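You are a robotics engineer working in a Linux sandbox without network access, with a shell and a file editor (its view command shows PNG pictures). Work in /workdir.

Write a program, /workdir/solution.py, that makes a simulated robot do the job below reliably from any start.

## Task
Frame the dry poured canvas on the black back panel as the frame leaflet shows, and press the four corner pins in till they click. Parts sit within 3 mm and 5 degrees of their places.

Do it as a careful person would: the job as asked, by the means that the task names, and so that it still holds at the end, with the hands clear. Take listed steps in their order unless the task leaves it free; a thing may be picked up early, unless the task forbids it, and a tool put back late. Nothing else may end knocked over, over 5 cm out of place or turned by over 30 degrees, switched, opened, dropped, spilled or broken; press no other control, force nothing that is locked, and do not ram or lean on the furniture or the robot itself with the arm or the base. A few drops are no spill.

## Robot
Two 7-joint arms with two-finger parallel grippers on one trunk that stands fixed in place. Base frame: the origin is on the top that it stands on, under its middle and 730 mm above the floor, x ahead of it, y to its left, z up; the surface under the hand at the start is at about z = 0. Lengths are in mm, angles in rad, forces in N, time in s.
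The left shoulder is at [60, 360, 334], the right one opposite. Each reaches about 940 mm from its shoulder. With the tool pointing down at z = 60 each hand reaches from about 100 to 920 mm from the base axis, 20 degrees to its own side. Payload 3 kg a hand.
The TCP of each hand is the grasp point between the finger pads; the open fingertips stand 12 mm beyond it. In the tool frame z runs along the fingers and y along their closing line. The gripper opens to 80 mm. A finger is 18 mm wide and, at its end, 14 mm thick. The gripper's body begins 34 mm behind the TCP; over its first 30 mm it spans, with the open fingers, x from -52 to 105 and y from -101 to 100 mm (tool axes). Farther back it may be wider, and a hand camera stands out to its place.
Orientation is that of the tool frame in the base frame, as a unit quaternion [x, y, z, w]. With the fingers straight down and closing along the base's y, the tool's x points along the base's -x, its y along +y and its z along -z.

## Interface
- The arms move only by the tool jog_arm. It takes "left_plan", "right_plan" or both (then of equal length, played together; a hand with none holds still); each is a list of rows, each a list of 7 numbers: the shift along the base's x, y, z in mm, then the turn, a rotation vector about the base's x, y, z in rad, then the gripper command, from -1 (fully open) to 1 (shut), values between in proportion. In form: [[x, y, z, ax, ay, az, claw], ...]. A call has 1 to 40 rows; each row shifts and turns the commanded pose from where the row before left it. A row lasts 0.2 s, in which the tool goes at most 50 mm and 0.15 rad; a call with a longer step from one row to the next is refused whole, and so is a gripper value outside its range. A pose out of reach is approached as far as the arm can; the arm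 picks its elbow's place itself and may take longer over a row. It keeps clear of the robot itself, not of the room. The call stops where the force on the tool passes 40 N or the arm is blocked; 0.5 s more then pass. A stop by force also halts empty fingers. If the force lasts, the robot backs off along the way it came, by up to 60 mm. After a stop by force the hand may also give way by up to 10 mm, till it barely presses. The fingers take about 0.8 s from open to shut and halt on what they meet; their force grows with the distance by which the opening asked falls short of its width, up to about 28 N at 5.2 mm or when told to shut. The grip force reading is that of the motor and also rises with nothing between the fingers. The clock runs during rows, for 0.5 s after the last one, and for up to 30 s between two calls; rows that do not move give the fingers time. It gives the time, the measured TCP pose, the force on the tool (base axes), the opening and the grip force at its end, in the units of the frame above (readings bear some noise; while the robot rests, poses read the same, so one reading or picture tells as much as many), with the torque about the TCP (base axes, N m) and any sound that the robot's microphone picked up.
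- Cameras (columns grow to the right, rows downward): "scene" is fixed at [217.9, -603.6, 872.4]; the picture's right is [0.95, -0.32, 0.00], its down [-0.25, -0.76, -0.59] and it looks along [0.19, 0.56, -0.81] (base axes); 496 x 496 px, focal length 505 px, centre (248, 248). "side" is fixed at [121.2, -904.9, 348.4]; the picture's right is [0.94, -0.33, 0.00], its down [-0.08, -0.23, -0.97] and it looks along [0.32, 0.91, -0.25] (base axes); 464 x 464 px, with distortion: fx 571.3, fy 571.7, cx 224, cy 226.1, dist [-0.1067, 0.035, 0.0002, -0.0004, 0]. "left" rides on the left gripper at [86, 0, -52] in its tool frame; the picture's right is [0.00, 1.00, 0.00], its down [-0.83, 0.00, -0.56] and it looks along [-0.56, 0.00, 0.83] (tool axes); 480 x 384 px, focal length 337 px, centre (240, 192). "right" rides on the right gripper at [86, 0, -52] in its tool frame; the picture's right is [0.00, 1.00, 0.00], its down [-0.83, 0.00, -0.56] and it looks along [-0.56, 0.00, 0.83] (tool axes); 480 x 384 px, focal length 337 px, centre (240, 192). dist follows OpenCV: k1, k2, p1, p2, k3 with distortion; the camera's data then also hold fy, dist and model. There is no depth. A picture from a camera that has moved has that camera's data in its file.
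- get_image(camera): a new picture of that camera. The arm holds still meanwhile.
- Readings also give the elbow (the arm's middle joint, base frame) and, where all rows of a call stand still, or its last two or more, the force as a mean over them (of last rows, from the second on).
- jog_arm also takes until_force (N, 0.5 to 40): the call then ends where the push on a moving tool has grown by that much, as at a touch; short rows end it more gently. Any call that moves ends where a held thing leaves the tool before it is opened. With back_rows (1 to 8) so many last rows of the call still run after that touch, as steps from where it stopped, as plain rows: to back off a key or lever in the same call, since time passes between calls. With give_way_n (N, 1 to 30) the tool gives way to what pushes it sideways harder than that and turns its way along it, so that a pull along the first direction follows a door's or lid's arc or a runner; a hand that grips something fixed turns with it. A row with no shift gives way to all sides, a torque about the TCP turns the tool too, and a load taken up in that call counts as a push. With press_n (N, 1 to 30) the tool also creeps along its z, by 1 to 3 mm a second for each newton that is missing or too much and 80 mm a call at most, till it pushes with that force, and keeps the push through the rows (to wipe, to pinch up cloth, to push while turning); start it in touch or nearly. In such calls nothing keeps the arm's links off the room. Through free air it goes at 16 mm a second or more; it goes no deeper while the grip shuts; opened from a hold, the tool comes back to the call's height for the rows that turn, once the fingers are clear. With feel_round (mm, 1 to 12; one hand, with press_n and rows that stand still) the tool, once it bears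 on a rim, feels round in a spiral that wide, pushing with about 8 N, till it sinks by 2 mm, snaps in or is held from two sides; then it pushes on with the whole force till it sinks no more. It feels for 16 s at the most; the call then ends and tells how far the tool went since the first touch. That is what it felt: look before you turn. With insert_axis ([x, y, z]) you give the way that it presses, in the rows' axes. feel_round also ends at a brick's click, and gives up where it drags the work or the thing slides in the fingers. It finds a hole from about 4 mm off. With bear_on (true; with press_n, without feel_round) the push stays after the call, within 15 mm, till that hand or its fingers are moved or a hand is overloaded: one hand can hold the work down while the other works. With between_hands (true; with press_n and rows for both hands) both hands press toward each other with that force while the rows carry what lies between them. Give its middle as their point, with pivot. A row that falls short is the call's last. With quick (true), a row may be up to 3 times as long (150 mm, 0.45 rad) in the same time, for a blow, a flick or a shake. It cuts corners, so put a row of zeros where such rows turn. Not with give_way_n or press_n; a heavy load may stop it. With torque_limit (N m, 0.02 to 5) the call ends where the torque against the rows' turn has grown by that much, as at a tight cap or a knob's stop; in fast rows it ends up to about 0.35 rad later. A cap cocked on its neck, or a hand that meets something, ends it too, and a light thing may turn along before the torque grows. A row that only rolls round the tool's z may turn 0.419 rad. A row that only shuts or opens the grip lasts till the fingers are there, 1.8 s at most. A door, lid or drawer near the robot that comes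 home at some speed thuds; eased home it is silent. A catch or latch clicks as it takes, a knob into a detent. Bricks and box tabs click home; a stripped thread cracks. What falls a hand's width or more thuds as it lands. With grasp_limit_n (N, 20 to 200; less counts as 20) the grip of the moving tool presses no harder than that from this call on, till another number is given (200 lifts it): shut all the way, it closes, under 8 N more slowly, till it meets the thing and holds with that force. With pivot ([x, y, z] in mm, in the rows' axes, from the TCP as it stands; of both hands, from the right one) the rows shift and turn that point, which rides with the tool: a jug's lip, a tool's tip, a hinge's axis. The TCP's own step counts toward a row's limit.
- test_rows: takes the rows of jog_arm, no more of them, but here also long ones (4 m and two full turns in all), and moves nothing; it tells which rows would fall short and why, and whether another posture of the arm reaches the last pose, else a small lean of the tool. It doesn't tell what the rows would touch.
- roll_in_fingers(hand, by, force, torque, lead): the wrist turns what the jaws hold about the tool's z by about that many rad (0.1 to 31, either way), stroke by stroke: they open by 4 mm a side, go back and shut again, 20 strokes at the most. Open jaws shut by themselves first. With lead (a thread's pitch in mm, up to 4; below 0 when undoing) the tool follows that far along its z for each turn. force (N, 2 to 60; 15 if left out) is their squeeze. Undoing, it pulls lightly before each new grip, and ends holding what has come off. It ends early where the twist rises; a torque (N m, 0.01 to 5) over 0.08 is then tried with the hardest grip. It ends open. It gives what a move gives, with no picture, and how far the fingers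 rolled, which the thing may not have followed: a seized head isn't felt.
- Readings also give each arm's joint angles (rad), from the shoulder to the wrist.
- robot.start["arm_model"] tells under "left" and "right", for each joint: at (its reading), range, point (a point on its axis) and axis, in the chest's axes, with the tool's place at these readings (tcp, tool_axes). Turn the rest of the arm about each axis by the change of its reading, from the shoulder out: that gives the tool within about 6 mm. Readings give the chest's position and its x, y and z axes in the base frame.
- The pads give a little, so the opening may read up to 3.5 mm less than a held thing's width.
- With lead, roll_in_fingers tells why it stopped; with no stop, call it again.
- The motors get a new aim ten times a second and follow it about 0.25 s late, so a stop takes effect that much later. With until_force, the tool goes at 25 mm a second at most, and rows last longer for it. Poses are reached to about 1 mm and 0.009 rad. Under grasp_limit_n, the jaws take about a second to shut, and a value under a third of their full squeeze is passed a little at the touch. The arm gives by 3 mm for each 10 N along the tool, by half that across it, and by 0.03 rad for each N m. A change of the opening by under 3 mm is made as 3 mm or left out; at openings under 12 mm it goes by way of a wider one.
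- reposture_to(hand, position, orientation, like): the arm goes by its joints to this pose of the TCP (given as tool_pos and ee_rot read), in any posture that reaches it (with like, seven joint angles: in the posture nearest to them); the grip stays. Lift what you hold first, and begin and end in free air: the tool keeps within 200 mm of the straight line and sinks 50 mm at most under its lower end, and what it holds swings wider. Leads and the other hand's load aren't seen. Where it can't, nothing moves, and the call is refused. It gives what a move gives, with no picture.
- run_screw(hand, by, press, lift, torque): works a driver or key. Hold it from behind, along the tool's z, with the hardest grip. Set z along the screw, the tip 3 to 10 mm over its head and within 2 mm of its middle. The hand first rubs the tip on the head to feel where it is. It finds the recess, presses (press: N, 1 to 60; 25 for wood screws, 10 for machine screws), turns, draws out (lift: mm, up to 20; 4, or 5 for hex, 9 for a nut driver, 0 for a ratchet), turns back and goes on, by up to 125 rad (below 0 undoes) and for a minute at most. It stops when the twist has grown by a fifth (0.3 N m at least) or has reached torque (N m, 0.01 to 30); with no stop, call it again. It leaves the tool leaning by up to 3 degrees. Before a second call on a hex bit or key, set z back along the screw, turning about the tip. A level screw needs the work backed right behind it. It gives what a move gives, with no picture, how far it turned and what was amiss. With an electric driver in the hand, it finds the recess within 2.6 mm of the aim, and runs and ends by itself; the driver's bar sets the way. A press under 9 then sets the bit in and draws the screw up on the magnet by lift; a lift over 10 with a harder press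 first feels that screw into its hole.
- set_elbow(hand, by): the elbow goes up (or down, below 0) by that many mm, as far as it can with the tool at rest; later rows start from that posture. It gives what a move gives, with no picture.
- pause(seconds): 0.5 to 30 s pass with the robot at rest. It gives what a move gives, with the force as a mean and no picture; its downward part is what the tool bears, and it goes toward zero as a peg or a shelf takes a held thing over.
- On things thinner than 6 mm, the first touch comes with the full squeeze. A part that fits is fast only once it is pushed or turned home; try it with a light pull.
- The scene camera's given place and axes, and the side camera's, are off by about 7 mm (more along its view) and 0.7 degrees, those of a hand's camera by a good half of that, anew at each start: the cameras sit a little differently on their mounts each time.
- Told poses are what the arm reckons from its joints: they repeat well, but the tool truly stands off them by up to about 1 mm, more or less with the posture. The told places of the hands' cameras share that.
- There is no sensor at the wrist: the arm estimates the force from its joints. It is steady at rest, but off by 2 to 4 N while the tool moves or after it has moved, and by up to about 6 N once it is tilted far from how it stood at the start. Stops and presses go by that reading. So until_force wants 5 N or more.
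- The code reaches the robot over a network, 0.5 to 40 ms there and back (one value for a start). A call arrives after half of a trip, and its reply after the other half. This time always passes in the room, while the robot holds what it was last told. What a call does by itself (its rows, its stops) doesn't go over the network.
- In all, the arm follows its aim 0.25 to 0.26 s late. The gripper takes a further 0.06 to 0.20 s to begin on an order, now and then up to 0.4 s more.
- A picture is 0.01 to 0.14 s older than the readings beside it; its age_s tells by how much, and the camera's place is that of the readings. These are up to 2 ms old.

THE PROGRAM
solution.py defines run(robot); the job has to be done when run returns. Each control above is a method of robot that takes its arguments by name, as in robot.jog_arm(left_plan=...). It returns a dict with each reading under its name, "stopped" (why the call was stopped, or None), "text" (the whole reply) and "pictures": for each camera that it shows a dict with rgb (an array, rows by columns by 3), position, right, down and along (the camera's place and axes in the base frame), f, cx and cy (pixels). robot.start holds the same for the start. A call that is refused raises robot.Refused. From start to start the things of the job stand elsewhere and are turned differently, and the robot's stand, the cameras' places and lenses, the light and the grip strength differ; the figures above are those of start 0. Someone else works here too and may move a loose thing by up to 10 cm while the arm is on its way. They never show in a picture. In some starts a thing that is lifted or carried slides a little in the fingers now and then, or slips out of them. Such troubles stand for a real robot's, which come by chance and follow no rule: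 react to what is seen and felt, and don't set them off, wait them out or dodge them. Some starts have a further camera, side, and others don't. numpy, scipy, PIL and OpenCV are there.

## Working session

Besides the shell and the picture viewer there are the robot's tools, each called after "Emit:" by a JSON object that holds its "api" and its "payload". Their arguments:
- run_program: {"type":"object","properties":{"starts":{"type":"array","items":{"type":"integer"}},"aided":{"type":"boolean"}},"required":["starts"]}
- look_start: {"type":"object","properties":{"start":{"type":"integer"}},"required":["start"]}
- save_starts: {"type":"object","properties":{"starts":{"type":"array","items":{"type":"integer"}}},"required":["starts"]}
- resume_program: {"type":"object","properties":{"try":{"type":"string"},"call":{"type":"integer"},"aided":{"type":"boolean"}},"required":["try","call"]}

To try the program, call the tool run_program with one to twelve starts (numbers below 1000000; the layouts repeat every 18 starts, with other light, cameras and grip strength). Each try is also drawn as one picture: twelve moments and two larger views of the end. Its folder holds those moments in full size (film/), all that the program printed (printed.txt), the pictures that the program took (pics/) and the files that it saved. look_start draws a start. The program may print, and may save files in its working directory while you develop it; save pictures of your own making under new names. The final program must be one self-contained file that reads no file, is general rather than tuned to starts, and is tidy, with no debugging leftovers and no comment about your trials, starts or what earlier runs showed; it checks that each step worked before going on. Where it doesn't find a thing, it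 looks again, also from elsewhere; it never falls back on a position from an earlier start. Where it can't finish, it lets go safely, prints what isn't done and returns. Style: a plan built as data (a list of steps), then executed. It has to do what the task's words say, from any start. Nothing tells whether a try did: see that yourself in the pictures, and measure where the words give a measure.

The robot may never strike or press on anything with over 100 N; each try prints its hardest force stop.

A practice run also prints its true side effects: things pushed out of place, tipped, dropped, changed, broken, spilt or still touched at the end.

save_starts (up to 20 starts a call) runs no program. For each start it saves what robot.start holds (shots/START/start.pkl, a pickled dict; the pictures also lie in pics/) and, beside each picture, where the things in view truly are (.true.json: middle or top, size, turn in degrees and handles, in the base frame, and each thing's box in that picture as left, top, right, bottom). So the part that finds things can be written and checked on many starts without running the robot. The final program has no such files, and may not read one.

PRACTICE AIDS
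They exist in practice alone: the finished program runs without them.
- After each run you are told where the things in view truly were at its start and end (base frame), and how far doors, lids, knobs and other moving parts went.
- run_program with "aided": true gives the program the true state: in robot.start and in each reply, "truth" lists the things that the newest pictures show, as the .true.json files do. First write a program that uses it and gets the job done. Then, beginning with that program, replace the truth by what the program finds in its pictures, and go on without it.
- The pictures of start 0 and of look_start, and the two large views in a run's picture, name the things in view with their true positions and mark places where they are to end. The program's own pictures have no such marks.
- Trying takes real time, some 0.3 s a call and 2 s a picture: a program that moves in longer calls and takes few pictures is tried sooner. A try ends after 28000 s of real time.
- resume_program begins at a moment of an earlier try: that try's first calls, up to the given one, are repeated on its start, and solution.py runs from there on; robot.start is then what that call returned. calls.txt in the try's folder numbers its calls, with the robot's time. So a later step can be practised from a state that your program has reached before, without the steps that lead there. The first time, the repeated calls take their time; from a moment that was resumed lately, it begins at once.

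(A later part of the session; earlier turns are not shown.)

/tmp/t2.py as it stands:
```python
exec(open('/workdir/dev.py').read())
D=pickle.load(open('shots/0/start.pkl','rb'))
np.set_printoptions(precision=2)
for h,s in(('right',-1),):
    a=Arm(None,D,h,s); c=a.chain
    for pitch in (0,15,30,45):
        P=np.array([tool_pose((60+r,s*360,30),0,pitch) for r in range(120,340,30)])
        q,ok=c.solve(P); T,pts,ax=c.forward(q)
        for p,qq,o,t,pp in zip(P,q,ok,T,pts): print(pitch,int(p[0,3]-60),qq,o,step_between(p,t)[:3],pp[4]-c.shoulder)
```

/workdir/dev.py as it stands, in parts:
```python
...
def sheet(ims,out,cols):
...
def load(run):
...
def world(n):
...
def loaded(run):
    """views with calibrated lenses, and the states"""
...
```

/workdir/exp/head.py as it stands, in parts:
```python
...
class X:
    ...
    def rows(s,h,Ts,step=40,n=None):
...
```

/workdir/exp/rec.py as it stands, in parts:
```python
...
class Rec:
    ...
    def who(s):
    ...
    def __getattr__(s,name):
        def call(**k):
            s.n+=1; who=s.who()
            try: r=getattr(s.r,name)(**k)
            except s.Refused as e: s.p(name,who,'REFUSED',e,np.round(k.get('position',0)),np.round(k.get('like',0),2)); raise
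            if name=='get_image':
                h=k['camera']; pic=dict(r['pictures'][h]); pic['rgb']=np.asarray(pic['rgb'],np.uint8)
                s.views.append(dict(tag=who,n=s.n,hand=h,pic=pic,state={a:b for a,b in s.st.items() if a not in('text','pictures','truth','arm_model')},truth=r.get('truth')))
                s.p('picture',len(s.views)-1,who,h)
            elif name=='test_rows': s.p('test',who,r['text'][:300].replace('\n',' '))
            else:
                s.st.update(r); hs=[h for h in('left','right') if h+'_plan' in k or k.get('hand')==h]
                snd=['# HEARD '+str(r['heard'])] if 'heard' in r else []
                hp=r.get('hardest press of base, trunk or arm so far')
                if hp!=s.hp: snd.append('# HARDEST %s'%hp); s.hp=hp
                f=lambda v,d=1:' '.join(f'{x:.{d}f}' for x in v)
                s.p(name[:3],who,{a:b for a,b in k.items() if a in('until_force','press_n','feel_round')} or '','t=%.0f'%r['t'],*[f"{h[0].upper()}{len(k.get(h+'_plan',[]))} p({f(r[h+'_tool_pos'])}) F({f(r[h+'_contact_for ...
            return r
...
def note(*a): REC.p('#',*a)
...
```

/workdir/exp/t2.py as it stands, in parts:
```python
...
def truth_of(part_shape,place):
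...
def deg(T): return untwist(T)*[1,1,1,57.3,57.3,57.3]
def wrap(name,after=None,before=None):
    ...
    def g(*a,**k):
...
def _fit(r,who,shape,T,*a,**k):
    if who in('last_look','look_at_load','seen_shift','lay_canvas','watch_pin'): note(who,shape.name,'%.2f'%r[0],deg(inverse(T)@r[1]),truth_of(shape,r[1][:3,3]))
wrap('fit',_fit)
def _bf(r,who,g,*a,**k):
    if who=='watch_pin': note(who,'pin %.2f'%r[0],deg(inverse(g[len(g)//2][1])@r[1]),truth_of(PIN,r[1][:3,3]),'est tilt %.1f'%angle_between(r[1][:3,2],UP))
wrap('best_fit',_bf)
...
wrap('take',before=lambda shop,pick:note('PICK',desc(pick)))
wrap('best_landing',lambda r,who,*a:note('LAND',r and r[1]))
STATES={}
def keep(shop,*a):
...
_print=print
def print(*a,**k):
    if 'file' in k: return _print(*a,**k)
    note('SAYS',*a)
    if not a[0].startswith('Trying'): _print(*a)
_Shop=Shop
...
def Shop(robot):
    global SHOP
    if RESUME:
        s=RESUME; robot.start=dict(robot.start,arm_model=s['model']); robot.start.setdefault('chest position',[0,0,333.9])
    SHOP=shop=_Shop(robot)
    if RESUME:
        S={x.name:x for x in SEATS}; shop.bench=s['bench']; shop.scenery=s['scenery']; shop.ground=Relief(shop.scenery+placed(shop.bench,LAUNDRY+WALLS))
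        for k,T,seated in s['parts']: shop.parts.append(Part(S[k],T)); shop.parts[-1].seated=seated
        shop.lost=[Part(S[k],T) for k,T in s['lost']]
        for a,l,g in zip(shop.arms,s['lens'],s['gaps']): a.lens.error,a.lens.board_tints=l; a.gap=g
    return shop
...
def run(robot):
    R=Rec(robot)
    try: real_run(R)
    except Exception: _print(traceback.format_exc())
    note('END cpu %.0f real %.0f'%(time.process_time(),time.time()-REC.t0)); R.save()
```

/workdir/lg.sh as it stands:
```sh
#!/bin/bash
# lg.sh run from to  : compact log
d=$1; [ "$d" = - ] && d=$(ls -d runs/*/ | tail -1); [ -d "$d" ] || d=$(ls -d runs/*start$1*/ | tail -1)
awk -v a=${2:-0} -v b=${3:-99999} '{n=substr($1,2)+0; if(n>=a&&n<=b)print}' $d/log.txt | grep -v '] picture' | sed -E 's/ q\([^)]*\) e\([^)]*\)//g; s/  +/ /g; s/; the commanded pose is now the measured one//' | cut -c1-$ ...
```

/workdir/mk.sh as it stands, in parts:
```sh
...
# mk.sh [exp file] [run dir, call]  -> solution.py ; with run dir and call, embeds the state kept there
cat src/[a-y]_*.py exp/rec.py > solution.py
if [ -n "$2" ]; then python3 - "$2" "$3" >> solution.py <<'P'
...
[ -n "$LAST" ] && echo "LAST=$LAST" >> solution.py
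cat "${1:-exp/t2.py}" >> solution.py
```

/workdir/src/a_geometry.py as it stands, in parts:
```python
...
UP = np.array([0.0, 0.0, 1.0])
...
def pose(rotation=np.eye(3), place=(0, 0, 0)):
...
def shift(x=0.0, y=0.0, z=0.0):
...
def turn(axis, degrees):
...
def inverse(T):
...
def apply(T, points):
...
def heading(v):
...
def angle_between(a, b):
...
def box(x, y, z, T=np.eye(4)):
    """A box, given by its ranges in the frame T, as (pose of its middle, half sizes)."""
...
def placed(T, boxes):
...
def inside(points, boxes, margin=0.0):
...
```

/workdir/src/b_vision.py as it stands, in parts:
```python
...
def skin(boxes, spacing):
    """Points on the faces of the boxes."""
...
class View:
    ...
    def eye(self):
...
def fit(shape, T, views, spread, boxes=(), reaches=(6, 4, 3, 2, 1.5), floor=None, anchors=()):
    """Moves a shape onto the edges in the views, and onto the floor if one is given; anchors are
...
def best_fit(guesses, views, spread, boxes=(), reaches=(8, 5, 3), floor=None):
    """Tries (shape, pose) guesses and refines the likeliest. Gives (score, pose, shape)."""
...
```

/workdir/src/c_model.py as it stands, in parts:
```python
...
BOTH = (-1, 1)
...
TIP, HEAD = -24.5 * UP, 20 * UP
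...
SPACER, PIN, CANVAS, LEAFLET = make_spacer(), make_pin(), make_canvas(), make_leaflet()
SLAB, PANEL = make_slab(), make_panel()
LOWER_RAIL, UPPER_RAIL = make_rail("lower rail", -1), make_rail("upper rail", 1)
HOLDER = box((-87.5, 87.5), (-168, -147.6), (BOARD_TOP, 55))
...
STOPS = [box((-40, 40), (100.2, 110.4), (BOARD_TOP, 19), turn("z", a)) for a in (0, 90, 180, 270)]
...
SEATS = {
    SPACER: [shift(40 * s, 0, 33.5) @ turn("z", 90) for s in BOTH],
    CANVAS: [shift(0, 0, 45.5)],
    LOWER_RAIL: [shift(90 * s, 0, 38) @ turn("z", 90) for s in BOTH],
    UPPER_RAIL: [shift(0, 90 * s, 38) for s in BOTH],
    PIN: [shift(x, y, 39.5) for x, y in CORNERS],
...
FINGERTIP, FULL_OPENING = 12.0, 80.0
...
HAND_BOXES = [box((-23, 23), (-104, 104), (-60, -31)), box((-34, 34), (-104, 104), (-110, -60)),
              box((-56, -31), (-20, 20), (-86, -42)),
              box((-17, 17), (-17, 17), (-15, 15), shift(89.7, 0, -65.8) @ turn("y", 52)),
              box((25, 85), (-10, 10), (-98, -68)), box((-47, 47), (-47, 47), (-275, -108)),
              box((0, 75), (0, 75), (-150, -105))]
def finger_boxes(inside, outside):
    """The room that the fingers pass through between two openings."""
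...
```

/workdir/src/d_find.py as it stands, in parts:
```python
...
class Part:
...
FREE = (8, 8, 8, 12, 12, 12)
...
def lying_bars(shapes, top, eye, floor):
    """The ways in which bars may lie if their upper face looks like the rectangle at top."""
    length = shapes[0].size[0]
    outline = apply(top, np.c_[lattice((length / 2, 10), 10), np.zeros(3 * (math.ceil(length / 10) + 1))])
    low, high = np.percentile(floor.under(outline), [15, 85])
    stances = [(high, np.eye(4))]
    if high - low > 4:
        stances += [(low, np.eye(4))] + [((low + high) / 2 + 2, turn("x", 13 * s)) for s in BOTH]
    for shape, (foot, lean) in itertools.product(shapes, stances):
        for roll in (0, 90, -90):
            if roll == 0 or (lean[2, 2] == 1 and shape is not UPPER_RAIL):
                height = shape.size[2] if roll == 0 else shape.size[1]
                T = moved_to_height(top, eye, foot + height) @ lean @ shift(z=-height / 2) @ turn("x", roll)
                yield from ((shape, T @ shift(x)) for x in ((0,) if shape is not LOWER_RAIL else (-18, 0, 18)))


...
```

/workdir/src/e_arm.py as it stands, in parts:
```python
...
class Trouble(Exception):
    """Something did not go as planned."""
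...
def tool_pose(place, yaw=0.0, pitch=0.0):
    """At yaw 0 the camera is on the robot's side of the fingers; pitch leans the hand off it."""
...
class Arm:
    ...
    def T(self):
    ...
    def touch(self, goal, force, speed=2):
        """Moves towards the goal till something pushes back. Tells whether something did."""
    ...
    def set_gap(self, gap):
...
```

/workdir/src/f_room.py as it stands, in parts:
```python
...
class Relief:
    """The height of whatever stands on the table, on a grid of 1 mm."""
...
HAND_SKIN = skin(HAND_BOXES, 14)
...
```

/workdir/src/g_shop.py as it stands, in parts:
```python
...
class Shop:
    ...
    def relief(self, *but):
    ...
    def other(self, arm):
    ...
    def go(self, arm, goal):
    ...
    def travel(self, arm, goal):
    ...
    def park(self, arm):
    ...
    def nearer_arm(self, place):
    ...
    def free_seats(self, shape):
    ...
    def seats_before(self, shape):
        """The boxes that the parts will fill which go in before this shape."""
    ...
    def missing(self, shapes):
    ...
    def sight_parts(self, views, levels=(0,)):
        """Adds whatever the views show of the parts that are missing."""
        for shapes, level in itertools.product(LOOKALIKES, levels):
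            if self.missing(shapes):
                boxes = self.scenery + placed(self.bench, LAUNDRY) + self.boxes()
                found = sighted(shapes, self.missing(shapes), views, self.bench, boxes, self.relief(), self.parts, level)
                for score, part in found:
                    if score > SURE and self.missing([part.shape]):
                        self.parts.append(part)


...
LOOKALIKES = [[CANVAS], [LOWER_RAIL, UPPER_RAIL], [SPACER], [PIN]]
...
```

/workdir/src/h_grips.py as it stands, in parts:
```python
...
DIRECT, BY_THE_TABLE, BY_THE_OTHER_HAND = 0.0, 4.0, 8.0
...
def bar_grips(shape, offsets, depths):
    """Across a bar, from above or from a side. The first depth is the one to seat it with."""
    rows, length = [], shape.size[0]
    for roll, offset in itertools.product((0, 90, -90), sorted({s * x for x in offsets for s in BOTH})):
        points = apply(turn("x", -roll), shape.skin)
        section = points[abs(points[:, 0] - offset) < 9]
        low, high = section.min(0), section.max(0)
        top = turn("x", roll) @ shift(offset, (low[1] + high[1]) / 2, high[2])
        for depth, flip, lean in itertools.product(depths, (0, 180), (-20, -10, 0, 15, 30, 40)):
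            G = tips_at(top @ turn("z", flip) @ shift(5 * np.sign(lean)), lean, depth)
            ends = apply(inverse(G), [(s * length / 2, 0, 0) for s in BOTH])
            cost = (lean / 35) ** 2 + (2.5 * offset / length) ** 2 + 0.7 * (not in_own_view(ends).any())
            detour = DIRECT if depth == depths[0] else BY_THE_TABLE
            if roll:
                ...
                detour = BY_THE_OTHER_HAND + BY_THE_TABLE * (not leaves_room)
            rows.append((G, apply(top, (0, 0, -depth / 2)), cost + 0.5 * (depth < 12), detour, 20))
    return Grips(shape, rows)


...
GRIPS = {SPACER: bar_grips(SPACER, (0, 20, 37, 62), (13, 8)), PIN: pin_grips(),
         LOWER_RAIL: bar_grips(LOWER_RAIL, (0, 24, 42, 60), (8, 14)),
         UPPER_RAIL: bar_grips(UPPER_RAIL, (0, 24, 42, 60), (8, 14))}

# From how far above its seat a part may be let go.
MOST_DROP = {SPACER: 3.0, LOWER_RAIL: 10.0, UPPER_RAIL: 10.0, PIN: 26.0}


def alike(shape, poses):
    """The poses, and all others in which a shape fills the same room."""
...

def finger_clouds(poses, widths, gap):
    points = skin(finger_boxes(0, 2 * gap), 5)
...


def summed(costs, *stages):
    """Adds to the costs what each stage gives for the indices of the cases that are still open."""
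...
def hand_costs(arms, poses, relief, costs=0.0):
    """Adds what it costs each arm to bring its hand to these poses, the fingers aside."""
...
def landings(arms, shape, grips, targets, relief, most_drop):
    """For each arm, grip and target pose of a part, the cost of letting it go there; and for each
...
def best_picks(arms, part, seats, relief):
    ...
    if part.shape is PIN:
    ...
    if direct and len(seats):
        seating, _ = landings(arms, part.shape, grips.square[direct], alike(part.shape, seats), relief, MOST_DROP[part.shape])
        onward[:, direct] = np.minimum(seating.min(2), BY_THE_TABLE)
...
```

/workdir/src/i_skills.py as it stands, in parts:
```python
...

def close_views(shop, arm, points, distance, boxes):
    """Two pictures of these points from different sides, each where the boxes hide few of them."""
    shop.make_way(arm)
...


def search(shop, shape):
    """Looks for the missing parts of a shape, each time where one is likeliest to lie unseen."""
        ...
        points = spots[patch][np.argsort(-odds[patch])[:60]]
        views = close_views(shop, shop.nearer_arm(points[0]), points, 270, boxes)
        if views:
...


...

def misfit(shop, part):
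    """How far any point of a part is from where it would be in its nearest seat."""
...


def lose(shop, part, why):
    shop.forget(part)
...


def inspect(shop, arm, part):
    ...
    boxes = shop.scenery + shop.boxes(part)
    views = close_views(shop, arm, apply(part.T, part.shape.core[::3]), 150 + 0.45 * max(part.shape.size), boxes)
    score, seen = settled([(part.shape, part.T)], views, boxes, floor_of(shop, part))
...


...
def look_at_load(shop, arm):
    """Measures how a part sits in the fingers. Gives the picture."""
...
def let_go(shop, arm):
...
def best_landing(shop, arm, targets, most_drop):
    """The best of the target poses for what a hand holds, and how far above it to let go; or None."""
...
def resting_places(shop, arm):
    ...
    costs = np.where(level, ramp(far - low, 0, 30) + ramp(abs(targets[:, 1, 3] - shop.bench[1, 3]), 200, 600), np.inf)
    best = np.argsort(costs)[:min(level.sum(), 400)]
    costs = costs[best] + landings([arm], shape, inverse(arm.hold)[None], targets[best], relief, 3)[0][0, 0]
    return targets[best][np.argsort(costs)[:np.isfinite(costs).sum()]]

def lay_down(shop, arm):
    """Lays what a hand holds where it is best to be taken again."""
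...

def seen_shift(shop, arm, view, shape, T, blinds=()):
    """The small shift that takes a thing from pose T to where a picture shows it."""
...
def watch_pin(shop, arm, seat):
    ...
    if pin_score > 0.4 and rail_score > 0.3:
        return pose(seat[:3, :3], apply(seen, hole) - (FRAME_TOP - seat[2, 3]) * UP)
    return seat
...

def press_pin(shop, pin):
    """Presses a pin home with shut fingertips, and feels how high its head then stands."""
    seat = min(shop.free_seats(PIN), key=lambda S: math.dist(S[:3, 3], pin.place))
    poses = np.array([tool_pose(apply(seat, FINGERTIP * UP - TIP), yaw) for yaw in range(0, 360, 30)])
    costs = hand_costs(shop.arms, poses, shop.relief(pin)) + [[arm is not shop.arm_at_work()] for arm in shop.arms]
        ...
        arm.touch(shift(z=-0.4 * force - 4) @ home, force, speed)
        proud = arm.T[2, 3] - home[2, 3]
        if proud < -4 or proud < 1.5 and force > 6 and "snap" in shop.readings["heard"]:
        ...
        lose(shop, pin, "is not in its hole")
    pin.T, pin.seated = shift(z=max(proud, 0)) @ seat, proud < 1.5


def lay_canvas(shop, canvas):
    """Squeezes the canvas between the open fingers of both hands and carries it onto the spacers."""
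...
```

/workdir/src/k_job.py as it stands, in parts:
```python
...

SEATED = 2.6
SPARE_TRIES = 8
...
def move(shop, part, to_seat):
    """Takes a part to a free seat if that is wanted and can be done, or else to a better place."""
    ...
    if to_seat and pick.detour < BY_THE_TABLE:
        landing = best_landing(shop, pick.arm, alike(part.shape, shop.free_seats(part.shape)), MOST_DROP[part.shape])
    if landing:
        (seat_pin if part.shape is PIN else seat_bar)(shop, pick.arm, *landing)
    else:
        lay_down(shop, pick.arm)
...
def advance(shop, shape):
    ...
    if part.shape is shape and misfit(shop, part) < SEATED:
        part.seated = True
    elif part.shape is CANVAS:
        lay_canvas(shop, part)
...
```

```bash
cd /workdir; W=150 ./lg.sh 189 327 337; W=150 ./lg.sh 187 286 296; W=150 ./lg.sh 187 241 250; grep -h 'HARDEST\|HEARD' runs/029_start18[79]/log.txt | cut -c1-60,150-260 | head
```

```text
[327] test best_landing/within_reach/reaches every row is in reach
[327] # LAND 8.754262213724612
[328] jog seat_bar t=408 L1 p(393.3 271.1 87.9) F(0.3 -0.3 -1.4) w19.9 
[329] rep seat_bar/swing t=409 L0 p(393.0 138.1 125.6) F(0.5 0.7 -1.2) w19.9 
[330] jog seat_bar t=410 L2 p(393.2 139.8 99.7) F(-1.5 0.6 -0.2) w19.9 
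[331] # look_at_load upper rail 0.81 [ 0.8 0. -1.7 -0.5 -1. -0.2] true-est [-0.7 -0.2 0.3] tilt 2
[331] # seen_shift back panel 0.39 [-0.6 -0.5 -0. -0. -0. -0.2] 
[332] jog seat_bar {'until_force': 10} t=412 L9 p(391.5 139.9 76.2) F(-0.7 0.1 -1.0) w19.9 
[333] jog seat_bar t=414 L6 p(394.1 139.6 75.3) F(-2.3 -1.5 -0.8) w19.9 
[334] jog seat_bar t=415 L1 p(393.4 139.7 73.9) F(-0.7 -0.8 -0.9) w19.9 
[335] jog seat_bar/touch {'until_force': 10} t=416 L3 p(393.2 139.4 69.7) F(-0.7 -0.1 -0.3) w19.9 
[336] jog seat_bar/let_go/set_gap t=417 L3 p(393.2 139.5 69.6) F(-0.5 0.1 0.8) w27.9 
[337] jog seat_bar/let_go t=418 L4 p(393.2 139.4 96.4) F(-1.1 -0.4 -0.3) w27.9 
[337] # STATE upper rail cpu 109 real 321
[286] test best_landing/within_reach/reaches every row is in reach
[286] # LAND 8.693714785013722
[287] jog seat_bar t=365 R2 p(327.7 328.6 111.6) F(-0.4 -1.5 -1.2) w19.8 
[288] rep seat_bar/swing t=367 R0 p(388.1 189.7 124.0) F(-1.3 -0.6 -1.0) w19.8 
[289] rep seat_bar/swing t=368 R0 p(392.9 23.1 124.6) F(-0.6 0.2 -0.7) w19.8 
[290] jog seat_bar t=369 R2 p(393.0 24.0 100.0) F(-0.5 -1.1 -1.0) w19.8 
[291] # look_at_load lower rail 0.82 [ 0.5 -0.5 -0.6 -0.4 -0.1 0.2] true-est [0.6 0.1 2.2] tilt 1
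[291] # seen_shift back panel 0.58 [ 0.9 0.1 0. -0. -0. -0.8] 
[292] jog seat_bar t=372 R7 p(393.9 23.2 73.0) F(-1.1 -0.7 0.3) w19.8 
[293] jog seat_bar/touch {'until_force': 10} t=373 R3 p(394.1 23.5 68.4) F(0.3 -0.7 0.0) w19.8 
[294] jog seat_bar/let_go/set_gap t=374 R3 p(394.0 23.5 68.4) F(0.3 -0.7 0.6) w27.9 
[295] jog seat_bar/let_go t=375 R4 p(394.6 23.2 95.7) F(-0.8 0.5 -0.2) w27.6 
[295] # STATE lower rail cpu 101 real 288
[296] test inspect/close_views/within_reach/reaches every row is in reach
[241] test best_landing/within_reach/reaches every row is in reach
[241] # LAND 9.089621580337859
[242] jog seat_bar t=312 L2 p(339.4 180.6 113.6) F(-0.3 -1.7 0.2) w19.8 
[243] rep seat_bar/swing t=314 L0 p(212.7 71.5 125.9) F(-0.8 0.4 -1.0) w19.8 
[244] jog seat_bar t=315 L2 p(212.5 71.7 100.0) F(0.0 -0.8 -1.4) w19.8 
[245] # look_at_load lower rail 0.74 [-0.5 -0.2 -0.9 -0.5 3.1 0.4] true-est [-0.3 -0.4 -1.4] tilt 4
[245] # seen_shift back panel 0.50 [-0.3 0.8 -0. -0. -0. 0.4] 
[246] jog seat_bar t=317 L7 p(211.9 72.3 72.8) F(0.1 -0.7 -0.3) w19.8 
[247] jog seat_bar/touch {'until_force': 10} t=318 L3 p(211.7 72.3 69.1) F(-0.2 -1.6 0.0) w19.8 
[248] jog seat_bar/let_go/set_gap t=319 L3 p(211.7 72.3 69.1) F(-0.1 -1.6 0.9) w27.6 
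[249] jog seat_bar/let_go t=321 L4 p(212.1 72.2 97.4) F(-0.1 -1.4 -1.1) w27.6 
[249] # STATE lower rail cpu 92 real 248
[250] test inspect/close_views/within_reach/reaches every row is in reach
```

```bash
cd /workdir; rm -f v/a.png; cat > /tmp/b2.py <<'E'
exec(open('/workdir/dev.py').read())
V,S=loaded('runs/029_start187')
ns=[n for n in V if 286<n<384]; print(ns)
ims=[cv2.putText(V[n].rgb.astype(np.uint8)[::-1,::-1].copy(),str(n),(5,20),0,0.7,(255,0,0),2) for n in ns]
sheet([cv2.resize(i,None,fx=.7,fy=.7,interpolation=cv2.INTER_AREA) for i in ims],'v/a.png',5)
E
python3 /tmp/b2.py
```

```text
[291, 300, 305, 314, 319, 324, 329, 338, 343, 352, 357, 367, 372, 377, 383]
```

View /workdir/v/a.png

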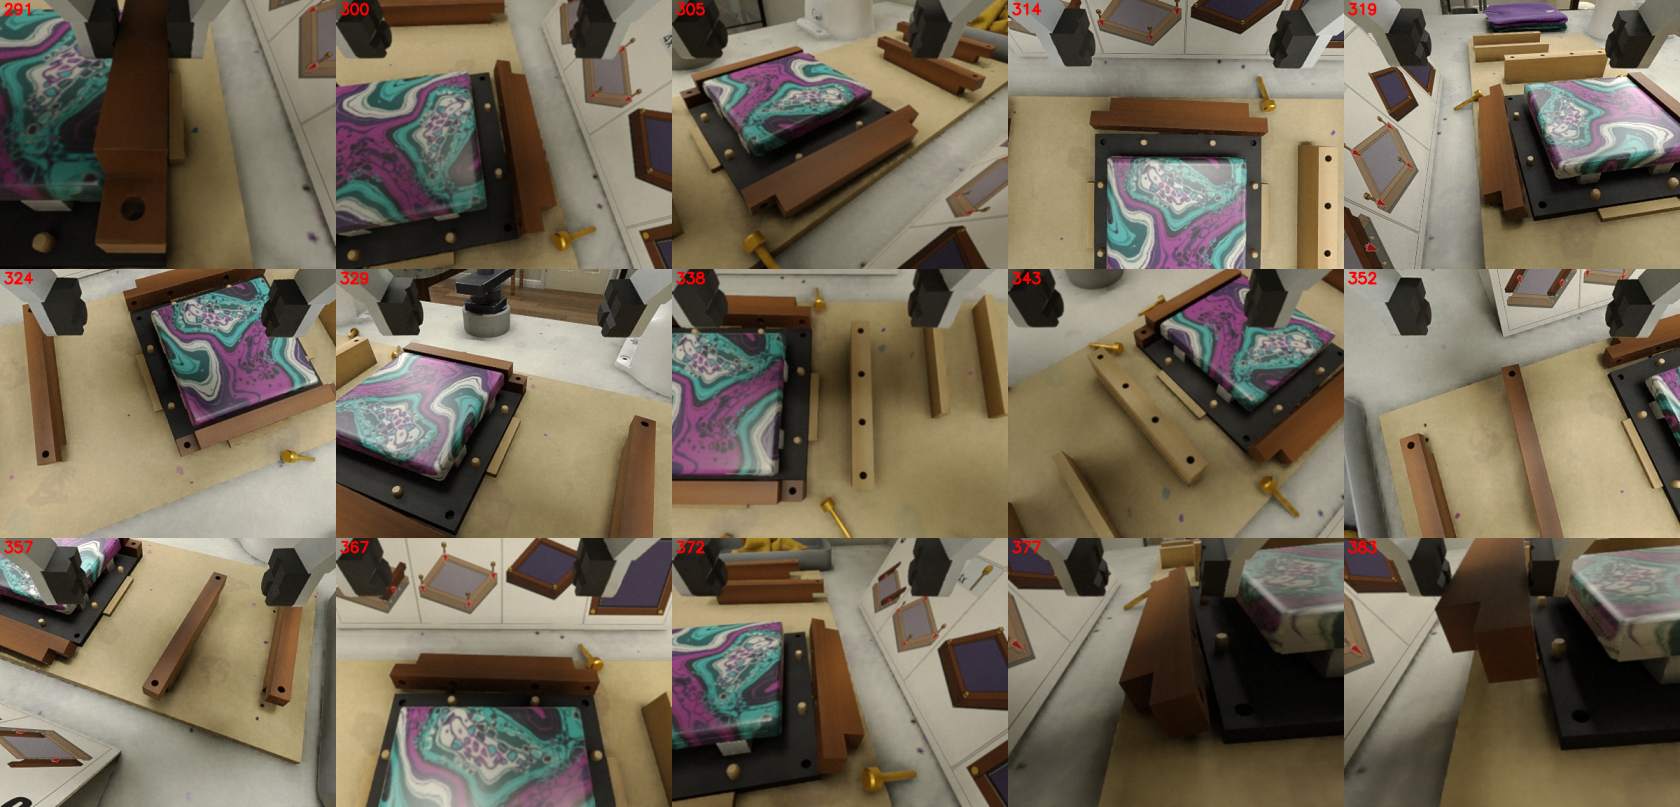

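```bash
cd /workdir; rm -f v/a.png; cat > /tmp/b2.py <<'E'
exec(open('/workdir/dev.py').read())
V,S=loaded('runs/029_start187')
def z(n,c,s,size):
    im=V[n].rgb[::-1,::-1]; im=np.clip(255*(im/255)**0.55,0,255).astype(np.uint8)
    return cv2.resize(cv2.getRectSubPix(im,size,c),None,fx=s,fy=s,interpolation=cv2.INTER_CUBIC)
V2,_=loaded('runs/029_start189')
ims=[z(367,(230,225),4,(330,80))]
V=V2; print([n for n in V if 340<n<520])
sheet(ims,'v/a.png',1)
E
python3 /tmp/b2.py
```

```text
[342, 347, 352, 357, 362, 367, 372, 377, 383, 388, 394, 399, 409, 414, 419, 424, 434, 439, 449, 454, 463, 468, 478, 484, 493, 498, 504, 509, 519]
```

View /workdir/v/a.png

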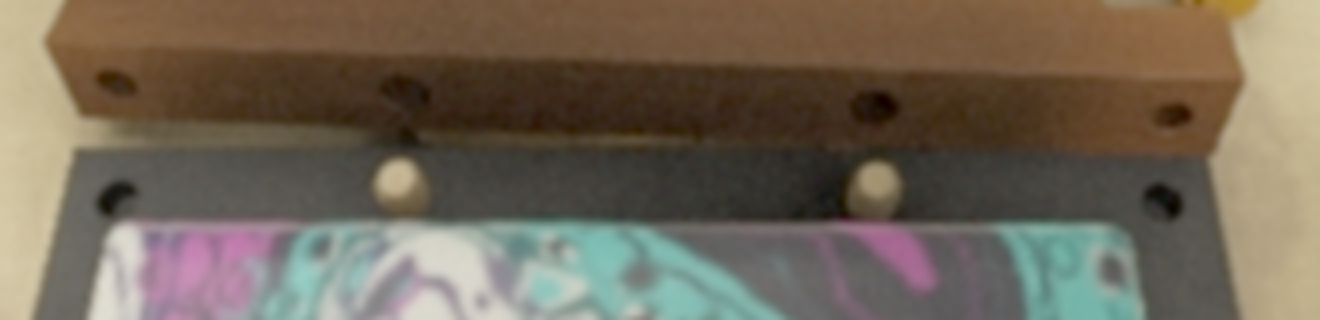

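```bash
cd /workdir; python3 - <<'E'
def sub(f,a,b,n=1):
    s=open(f).read(); assert s.count(a)>=1,(f,a); s=s.replace(a,b) if n==0 else s.replace(a,b,n); open(f,'w').write(s)
s=open('src/i_skills.py').read()
a=s.index('def seen_shift('); b=s.index('def press_pin(')
s=s[:a]+'''def hand_over(shop, giver):
    """Passes a bar that is held by its top and bottom to the other hand, which takes its sides.
    Tells whether there was room for that."""
    taker, part, own = shop.other(giver), giver.load, inverse(giver.hold)
    taken = placed(own, HAND_BOXES + finger_boxes(0, 60))
    hand = np.concatenate([HAND_SKIN, skin(finger_boxes(0, 50), 6)])
    grips = [G for G, detour in zip(GRIPS[part.shape].square, GRIPS[part.shape].detours)
             if detour < BY_THE_OTHER_HAND and not any(inside(apply(G @ shift(z=z), hand), taken, 5).any() for z in (0, -20, -40))]
    ahead = 90 * giver.side * np.sign(own[0, 3])
    places = np.array([shift(x, 0, 300) @ turn("z", ahead + yaw) @ turn("x", math.copysign(roll, -own[1, 2]))
                       for x in (350, 420) for yaw in (-25, 0, 25) for roll in (35, 45, 55)])
    if not grips:
        return False
    costs = hand_costs([taker], (places[:, None] @ grips).reshape(-1, 4, 4), shop.relief()).reshape(len(places), -1)
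    costs += hand_costs([giver], places @ own, shop.relief()).T + [abs(G[0, 3]) / 60 + G[2, 3] / 10 for G in grips]
    if not np.isfinite(costs.min()):
        return False
    place, grip = (options[k] for options, k in zip((places, grips), np.unravel_index(costs.argmin(), costs.shape)))
    shop.go(giver, place @ own)
    look_at_load(shop, giver)
    goal, taker.gap = part.T @ grip, 45
    shop.travel(taker, shift(0, 110 * taker.side) @ goal @ shift(z=-40))
    if not taker.move(goal @ shift(z=-40), goal, speed=5, until_force=10):
        taker.set_gap(0)
    if abs(taker.opening - part.shape.size[1]) < 3:
        taker.load, taker.hold, giver.load = part, inverse(grip), None
    empty = giver if taker.load else taker
    empty.set_gap(55)
    empty.move(empty.aim @ shift(z=-40), shift(0, 110 * empty.side) @ empty.aim @ shift(z=-40), speed=10)
    shop.park(empty)
    if empty is taker:
        raise Trouble(f"a {part.shape.name} did not pass from hand to hand")
    look_at_load(shop, taker)
    return True


# ---------------------------------------------------------------------------------------------
# Putting parts in their seats.
# ---------------------------------------------------------------------------------------------

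def watch(shop, arm, ground, blinds=()):
    """Measures, with the other hand's camera, how a part sits in the fingers and where the ground
    is that it goes on. Gives the shift from where the ground was thought to be."""
    shape, held = arm.load.shape, arm.T @ arm.hold
    boxes = [*placed(shop.bench, STOPS + [HOLDER]), *shop.boxes(ground), *arm.boxes]
    views = close_views(shop, shop.other(arm), shape, held, shop.scenery + boxes)
    if len(views) < 2:
        return np.eye(4)
    pivot = arm.T @ shift(z=6)
    guesses = [(shape, pivot @ turn("y", 350 * k / max(shape.size)) @ inverse(pivot) @ held) for k in range(-3, 4)]
    score, held, _ = best_fit(guesses, views, (4, 4, 0, 6, 6, 0) if shape is PIN else FREE, boxes + ground.boxes)
    boxes += [*placed(held, shape.boxes), *blinds]
    ground_score, seen = fit(ground.shape, ground.T, views, (2, 2, 2, 0.2, 0.2, 0.3), boxes)
    if min(score, ground_score) < 0.3:
        return np.eye(4)
    arm.hold = inverse(arm.T) @ held
    return seen @ inverse(ground.T)


def lower_pin(arm, target, drop):
    """Tells whether the pin went into its hole."""
    goal = target @ inverse(arm.hold)
    if arm.touch(shift(z=FIRST_MEETS[PIN] - 9) @ goal, 6, 1.5):
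        return False
    arm.touch(shift(z=drop + 1) @ goal, 14, 2)
    return True


def lower_bar(arm, target, drop):
    """Tells whether the bar went onto its pegs. An upper rail only just fits between the lower
    ones, so one end of it goes in first and is pushed against its neighbour."""
    grip, shape = inverse(arm.hold), arm.load.shape
    if shape is UPPER_RAIL:
        level = pose(turn("z", heading(target[:3, 0]))[:3, :3], target[:3, 3])
        dipped = shift(80) @ turn("y", 2.6) @ shift(-80)

        def at(x, z, slope=np.eye(4)):
            return level @ shift(x, 0, z) @ slope @ inverse(level) @ target @ grip

        if arm.move(at(-2.5, 22, dipped), at(-2.5, 14, dipped), speed=2, until_force=8):
            return False
        arm.move(at(1.2, 14, dipped), at(1.2, 14), at(0, 13), speed=1.5)
    arm.touch(shift(z=drop - 2 * (shape is SPACER)) @ target @ grip, 9, 1.5)
    return (arm.T - target @ grip)[2, 3] < drop + 2


def seat(shop, arm, target):
    """Lowers what a hand holds to a target, and lets go once it is felt to have gone in."""
    shape = arm.load.shape
    ground, blinds, hover = Part(PANEL, shop.bench), [], shift(z=FIRST_MEETS[shape] + 6)
    if shape is PIN:
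        ground = min((part for part in shop.parts if part.shape is UPPER_RAIL), key=lambda part: math.dist(part.place, target[:3, 3]))
        end = math.copysign(90, apply(inverse(ground.T), target[:3, 3])[0])
        target = pose(target[:3, :3], apply(ground.T, (end, 0, 1.5)))
        blinds = [box((-100, 100), (-11, 11), (-18, 18), ground.T @ shift(-0.6 * end))]
    shop.go(arm, shift(z=15) @ hover @ target @ inverse(arm.hold))
    look_at_load(shop, arm)
    for _ in range(3):
        arm.move(hover @ target @ inverse(arm.hold), speed=4)
        landing = best_landing(shop, arm, [watch(shop, arm, ground, blinds) @ target], MOST_DROP[shape])
        if landing is None:
            break
        arm.move(hover @ landing[0] @ inverse(arm.hold), speed=2)
        if (lower_pin if shape is PIN else lower_bar)(arm, *landing):
            part = let_go(shop, arm)
            part.T = shift(z=9 * (shape is PIN)) @ nearest_seat(shop, part)
            return
        arm.move(shift(z=10) @ arm.aim, speed=3)
    raise Trouble(f"a {shape.name} does not go into its seat")


'''+s[b:]
open('src/i_skills.py','w').write(s)
sub('src/i_skills.py','''def close_views(shop, arm, points, distance, boxes):
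    """Two pictures of these points''','''def two_views(shop, arm, points, distance, boxes):
    """Two pictures of these points''')
sub('src/i_skills.py','''def search(shop, shape):''','''def close_views(shop, arm, shape, T, boxes):
    return two_views(shop, arm, apply(T, shape.core[::2]), 150 + 0.45 * max(shape.size), boxes)


def search(shop, shape):''')
sub('src/i_skills.py','views = close_views(shop, shop.nearer_arm(points[0]), points, 270, boxes)','views = two_views(shop, shop.nearer_arm(points[0]), points, 270, boxes)')
sub('src/i_skills.py','close_views(shop, arm, apply(part.T, part.shape.core[::3]), 150 + 0.45 * max(part.shape.size), boxes)','close_views(shop, arm, part.shape, part.T, boxes)')
s=open('src/i_skills.py').read()
a=s.index('def misfit('); b=s.index('def lose(')
s=s[:a]+'''def apart(shape, A, B):
    """How far any point of a shape is at pose A from where it is at pose B."""
    points = np.array([TIP, -TIP]) if shape is PIN else shape.skin
    return np.linalg.norm(apply(A, points) - apply(B, points), axis=1).max()


def nearest_seat(shop, part):
    return min(alike(part.shape, shop.bench @ np.array(SEATS[part.shape])), key=lambda S: apart(part.shape, S, part.T))


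def misfit(shop, part):
    return apart(part.shape, nearest_seat(shop, part), part.T)


'''+s[b:]
open('src/i_skills.py','w').write(s)
sub('src/i_skills.py','''    best = np.argsort(costs)[:min(level.sum(), 400)]
    costs = costs[best] + landings([arm], shape, inverse(arm.hold)[None], targets[best], relief, 3)[0][0, 0]
    return targets[best][np.argsort(costs)[:np.isfinite(costs).sum()]]''','''    costs = summed(costs, lambda k: landings([arm], shape, inverse(arm.hold)[None], targets[k], relief, 3)[0][0, 0])
    return targets[np.argsort(costs)[:np.isfinite(costs).sum()]]''')
sub('src/i_skills.py','''    seat = min(shop.free_seats(PIN), key=lambda S: math.dist(S[:3, 3], pin.place))
    poses = np.array([tool_pose(apply(seat, FINGERTIP * UP - TIP), yaw)''','''    hole = nearest_seat(shop, pin)
    poses = np.array([tool_pose(apply(hole, FINGERTIP * UP - TIP), yaw)''')
sub('src/i_skills.py','shift(z=max(proud, 0)) @ seat, proud','shift(z=max(proud, 0)) @ hole, proud')
s=open('src/i_skills.py').read()
a=s.index('def lay_canvas(')
s=s[:a]+s[a:].replace('(seat,)','(home,)').replace('@ seat','@ home').replace('seat[2, 3]','home[2, 3]').replace('= seat\n','= home\n')
open('src/i_skills.py','w').write(s)
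# grips
sub('src/h_grips.py','''# From how far above its seat a part may be let go.
MOST_DROP = {SPACER: 3.0, LOWER_RAIL: 10.0, UPPER_RAIL: 10.0, PIN: 26.0}
''','''# How far above its seat a part first meets something, and from how far above it may be let go.
FIRST_MEETS = {SPACER: 9.0, LOWER_RAIL: 9.0, UPPER_RAIL: 19.0, PIN: 40.0}
MOST_DROP = {SPACER: 3.0, LOWER_RAIL: 6.5, UPPER_RAIL: 6.5, PIN: 26.0}
''')
sub('src/h_grips.py','''def finger_clouds(''','''def ways_in(shape, seats):
    """The poses in which a part may be brought to the seats. A rail leans outwards about its
    underside, so that it is on its pegs before the inner finger comes down to the canvas."""
    if shape in (LOWER_RAIL, UPPER_RAIL):
        seats = [S @ shift(z=-17) @ turn("x", lean) @ shift(z=17) for S in seats for lean in (7, 11)]
    return alike(shape, seats)


def finger_clouds(''')
sub('src/h_grips.py','alike(part.shape, seats), relief','ways_in(part.shape, seats), relief')
sub('src/h_grips.py','(8, 14))','(7, 14))',0)
sub('src/c_model.py','''    LOWER_RAIL: [shift(90 * s, 0, 38) @ turn("z", 90) for s in BOTH],
    UPPER_RAIL: [shift(0, 90 * s, 38) for s in BOTH],''','''    LOWER_RAIL: [turn("z", a) @ shift(0, -90, 38) for a in (90, 270)],
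    UPPER_RAIL: [turn("z", a) @ shift(0, -90, 38) for a in (0, 180)],''')
# find: only the missing kinds
sub('src/d_find.py','(lean[2, 2] == 1 and shape is not UPPER_RAIL)','(lean[2, 2] == 1 and shape is shapes[0])')
sub('src/d_find.py','''yield from ((shape, T @ shift(x)) for x in ((0,) if shape is not LOWER_RAIL else (-18, 0, 18)))''','''yield from ((shape, T @ shift(x)) for x in ((-18, 0, 18) if shape is LOWER_RAIL or roll else (0,)))''')
sub('src/g_shop.py','''        for shapes, level in itertools.product(LOOKALIKES, levels):
            if self.missing(shapes):''','''        for lookalikes, level in itertools.product(LOOKALIKES, levels):
            shapes = [shape for shape in lookalikes if self.missing([shape])]
            if shapes:''')
# job
sub('src/k_job.py','''        landing = best_landing(shop, pick.arm, alike(part.shape, shop.free_seats(part.shape)), MOST_DROP[part.shape])
    if landing:
        (seat_pin if part.shape is PIN else seat_bar)(shop, pick.arm, *landing)
    else:''','''        landing = best_landing(shop, pick.arm, ways_in(part.shape, shop.free_seats(part.shape)), MOST_DROP[part.shape])
    if landing:
        seat(shop, pick.arm, landing[0])
    elif pick.detour >= BY_THE_OTHER_HAND and hand_over(shop, pick.arm):
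        lay_down(shop, shop.other(pick.arm))
    else:''')
sub('src/k_job.py','SEATED = 2.6','SEATED = 3.2')
sub('src/k_job.py','''        part.seated = True
''','''        part.T, part.seated = shift(*part.place[:2], nearest_seat(shop, part)[2, 3]) @ turn("z", heading(part.T[:3, 0])), True
''')
# dev
sub('exp/t2.py',"'seen_shift','lay_canvas','watch_pin')","'lay_canvas','watch')")
sub('exp/t2.py',"""    if who=='watch_pin': note(who,'pin %.2f'%r[0],deg(inverse(g[len(g)//2][1])@r[1]),truth_of(PIN,r[1][:3,3]),'est tilt %.1f'%angle_between(r[1][:3,2],UP))""",
"""    if who=='watch': note(who,r[2].name,'%.2f'%r[0],deg(inverse(g[len(g)//2][1])@r[1]),truth_of(r[2],r[1][:3,3]),'est tilt %.1f'%angle_between(r[1][:3,2],UP))
def _low(r,who,arm,target,drop): note('LOWERED',r,'drop %.1f'%drop,deg(inverse(target)@arm.T@arm.hold))
wrap('lower_bar',_low); wrap('lower_pin',_low)""")
sub('exp/t2.py',"wrap('best_landing',lambda r,who,*a:note('LAND',r and r[1]))\n","wrap('best_landing',lambda r,who,*a:r or note('NO LANDING'))\n")
sub('exp/t2.py',"    note('SAYS',*a)\n","    note('SAYS',*a); REC.troubles+=1\n    if REC.troubles>globals().get('TROUBLES',5): raise Exception('dev: too many troubles')\n")
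sub('exp/rec.py',"s.n=0;","s.n=0; s.troubles=0;")
sub('exp/rec.py',"s.n+=1; who=s.who()","s.n+=1; who=s.who()\n            if time.time()-s.t0>globals().get('BUDGET',1500): raise Exception('dev: out of time')")
sub('exp/t2.py',"except Exception: _print(traceback.format_exc())","except Exception as e: _print(e if str(e).startswith('dev:') else traceback.format_exc()[-900:])")
sub('exp/t2.py',"S={x.name:x for x in SEATS};","S={x.name:x for x in SEATS};")
E
grep STATE runs/029_start187/log.txt | head -14; head -12 runs/029_start187/calls.txt
```

```text
[77] # STATE spacer cpu 63 real 99
[109] # STATE spacer cpu 69 real 133
[119] # STATE spacer cpu 71 real 139
[149] # STATE spacer cpu 76 real 164
[159] # STATE canvas cpu 78 real 172
[204] # STATE canvas cpu 82 real 209
[215] # STATE lower rail cpu 84 real 216
[249] # STATE lower rail cpu 92 real 248
[259] # STATE lower rail cpu 94 real 255
[295] # STATE lower rail cpu 101 real 288
[305] # STATE lower rail cpu 103 real 294
1 1.1 s jog_arm
2 2.9 s reposture_to
3 3.6 s jog_arm
4 4.5 s jog_arm
5 6.7 s reposture_to
6 8.2 s jog_arm
7 8.2 s get_image
8 10.2 s jog_arm
9 11.5 s reposture_to
10 13.0 s reposture_to
11 13.7 s jog_arm
12 13.8 s get_image
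```

```bash
cd /workdir; sed -n '84,89p;213,216p' runs/029_start187/calls.txt; W=120 ./lg.sh 187 84 88; ./mk.sh exp/t2.py runs/029_start187 215; cat > /tmp/p2.py <<'E'
exec(open('/workdir/dev.py').read())
for n in (187,195,180,196):
    shop=world(n)
    for shape in (LOWER_RAIL,UPPER_RAIL):
        relief=Relief([b for S in shop.seats_before(shape) for b in S],shop.ground)
        g=GRIPS[shape]; rows=np.flatnonzero(g.detours==DIRECT)
        for S in shop.free_seats(shape):
            c,d=landings(shop.arms,shape,g.square[rows],ways_in(shape,[S]),relief,MOST_DROP[shape])
            a,i,k=np.unravel_index(c.argmin(),c.shape); G=g.square[rows[i]]
            print(n,shape.name,S[:2,3],'feasible %.2f'%np.isfinite(c.min((0,2))).mean(),'best %.2f'%c.min(),'arm',a,'o%d/p%d'%(apply(G,(0,0,12))[0],round(math.degrees(math.asin(G[0,2])))),'way',k,'drop',d[i])
E
ls worlds; python3 /tmp/p2.py
```

```text
84 108.9 s test_rows
85 109.8 s jog_arm
86 115.0 s jog_arm
87 115.7 s jog_arm
88 115.7 s get_image
89 117.5 s test_rows
213 273.9 s jog_arm
214 274.0 s get_image
215 279.1 s jog_arm
216 280.6 s reposture_to
[84] test inspect/close_views/within_reach/reaches every row is in reach
[85] jog inspect/close_views t=110 L1 p(247.7 -207.9 157.9) F(0.7 -0.1 -1.2) w80.1 
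[86] reposture_to inspect/close_views/swing REFUSED it found no way there; nothing moved [ 219. -232. 157.] [1.3 0.4 0. 
[87] jog inspect/close_views/swing t=115 L23 p(219.3 -231.4 157.9) F(1.9 0.9 0.0) w80.1 
[88] jog inspect/close_views t=116 L1 p(219.0 -231.4 157.9) F(1.6 0.7 0.1) w80.1 
0.pkl
1.pkl
10.pkl
11.pkl
12.pkl
13.pkl
14.pkl
15.pkl
16.pkl
17.pkl
2.pkl
3.pkl
4.pkl
5.pkl
6.pkl
7.pkl
8.pkl
9.pklTraceback (most recent call last):
  File "/tmp/p2.py", line 3, in <module>
    shop=world(n)
  File "<string>", line 33, in world
FileNotFoundError: [Errno 2] No such file or directory: '/workdir/worlds/187.pkl'
```

```bash
cd /workdir; sed -i "s/except s.Refused as e: s.p(name,who,'REFUSED'/except s.Refused as e: s.n-=1; s.p(name,who,'REFUSED'/" exp/rec.py; ./mk.sh exp/t2.py runs/029_start187 215; sed -i 's/(187,195,180,196)/(7,15,0)/' /tmp/p2.py; python3 /tmp/p2.py
```

```text
7 lower rail [392.7  48.2] feasible 1.00 best 0.19 arm 1 o-60/p0 way 3 drop [4.6 4.6 2.8 2.8]
7 lower rail [212.7  47.7] feasible 1.00 best 0.20 arm 1 o3/p10 way 3 drop [4.6 4.6 2.8 2.8]
7 upper rail [303.  -42.1] feasible 1.00 best 0.20 arm 0 o-56/p10 way 3 drop [4.6 4.6 2.8 2.8]
7 upper rail [302.5 137.9] feasible 1.00 best 0.20 arm 1 o-56/p10 way 2 drop [4.6 4.6 2.8 2.8]
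15 lower rail [443.4 -51.8] feasible 0.00 best inf arm 0 o-56/p20 way 0 drop [17.4 15.7 30.4 28.7]
15 lower rail [263.4 -52.7] feasible 1.00 best 0.20 arm 1 o63/p10 way 3 drop [4.6 4.6 2.8 2.8]
15 upper rail [ 353.8 -142.3] feasible 1.00 best 0.20 arm 0 o-56/p10 way 3 drop [4.6 4.6 2.8 2.8]
15 upper rail [352.9  37.7] feasible 1.00 best 0.20 arm 1 o-56/p10 way 2 drop [4.6 4.6 2.8 2.8]
0 lower rail [442.5 -51.8] feasible 1.00 best 0.19 arm 0 o-60/p0 way 2 drop [4.6 4.6 2.8 2.8]
0 lower rail [262.5 -52.9] feasible 1.00 best 0.20 arm 0 o-27/p-10 way 3 drop [4.6 4.6 2.8 2.8]
0 upper rail [ 353.  -142.3] feasible 1.00 best 0.20 arm 0 o3/p10 way 3 drop [4.6 4.6 2.8 2.8]
0 upper rail [352.   37.7] feasible 1.00 best 0.20 arm 1 o63/p10 way 2 drop [4.6 4.6 2.8 2.8]
```

```bash
cd /workdir; python3 - <<'E'
def sub(f,a,b,n=1):
    s=open(f).read(); assert s.count(a)>=1,(f,a); s=s.replace(a,b) if n==0 else s.replace(a,b,n); open(f,'w').write(s)
sub('src/h_grips.py',' The first depth is the one to seat it with.','')
sub('src/h_grips.py','detour = DIRECT if depth == depths[0] else BY_THE_TABLE','detour = DIRECT')
sub('src/h_grips.py','cost + 0.5 * (depth < 12), detour','cost + 0.5 * (depth < 12) + (depth < 6), detour')
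sub('src/h_grips.py','(7, 14))','(5, 7, 14))',0)
sub('src/h_grips.py','for lean in (7, 11)]','for lean in (3.5, 7, 11)]')
E
sed -i 's/(7,15,0)/(15,)/' /tmp/p2.py; python3 /tmp/p2.py;  ./mk.sh exp/t2.py runs/029_start187 215
```

```text
15 lower rail [443.4 -51.8] feasible 0.48 best 0.44 arm 1 o-60/p0 way 1 drop [ 3.6  3.6  9.8  8.1 24.7 23. ]
15 lower rail [263.4 -52.7] feasible 0.69 best 0.03 arm 1 o-63/p-10 way 4 drop [3.6 3.6 2.6 2.6 0.8 0.8]
15 upper rail [ 353.8 -142.3] feasible 0.69 best 0.03 arm 0 o-56/p10 way 5 drop [3.6 3.6 2.6 2.6 0.8 0.8]
15 upper rail [352.9  37.7] feasible 0.69 best 0.03 arm 1 o-56/p10 way 4 drop [3.6 3.6 2.6 2.6 0.8 0.8]
```

Emit:
{"api": "resume_program", "payload": {"try": "runs/029_start187", "call": 214, "aided": true}}

```text
start 187: the program ran to its end; ended at 902 s after 438 calls; force stops 0; side effects: none; picture: runs/030_start187/film.png
truly, at the start (base frame, mm): canvas spacer middle [243.0, -232.0, 25.0], turned -90.0 degrees; canvas spacer middle [188.0, -232.0, 25.0], turned -90.0 degrees; dry poured canvas middle [363.0, -232.0, 51.0], turned -90.0 degrees; lower frame rail middle [364.0, 181.0, 29.0], turned -178.0 degrees; upper frame rail middle [342.0, 274.0, 29.0], turned 173.0 degrees; lower frame rail middle [303.0, 329.0, 29.0], turned 0.0 degrees; upper frame rail middle [303.0, 387.0, 29.0], turned 0.0 degrees; corner pin middle [181.0, -87.0, 17.0], turned 148.0 degrees; corner pin middle [157.0, 10.0, 15.0], turned 154.0 degrees; corner pin middle [147.0, -227.0, 12.0], turned -152.0 degrees; corner pin middle [455.0, -58.0, 12.0], turned 40.0 degrees; frame leaflet middle [595.0, 41.0, 133.0], turned -90.0 degrees
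truly, at the end (base frame, mm): canvas spacer middle [341.0, 48.0, 34.0], turned -90.0 degrees; canvas spacer middle [264.0, 48.0, 34.0], turned 90.0 degrees; dry poured canvas middle [301.0, 49.0, 46.0], turned -90.0 degrees; lower frame rail middle [392.0, 48.0, 38.0], turned -90.0 degrees; upper frame rail middle [303.0, -42.0, 38.0], turned 1.0 degrees; lower frame rail middle [212.0, 47.0, 38.0], turned -89.0 degrees; upper frame rail middle [316.0, 164.0, 32.0], turned 0.0 degrees; corner pin middle [181.0, -87.0, 17.0], turned 148.0 degrees; corner pin middle [153.0, 12.0, 12.0], turned 145.0 degrees; corner pin middle [146.0, -226.0, 12.0], turned 165.0 degrees; corner pin middle [455.0, -58.0, 12.0], turned 42.0 degrees; back panel middle [302.0, 48.0, 21.0], turned -90.0 degrees; framing board middle [303.0, 48.0, 28.0], turned -90.0 degrees; frame leaflet middle [595.0, 41.0, 133.0], turned -90.0 degrees
dev: too many troubles
```

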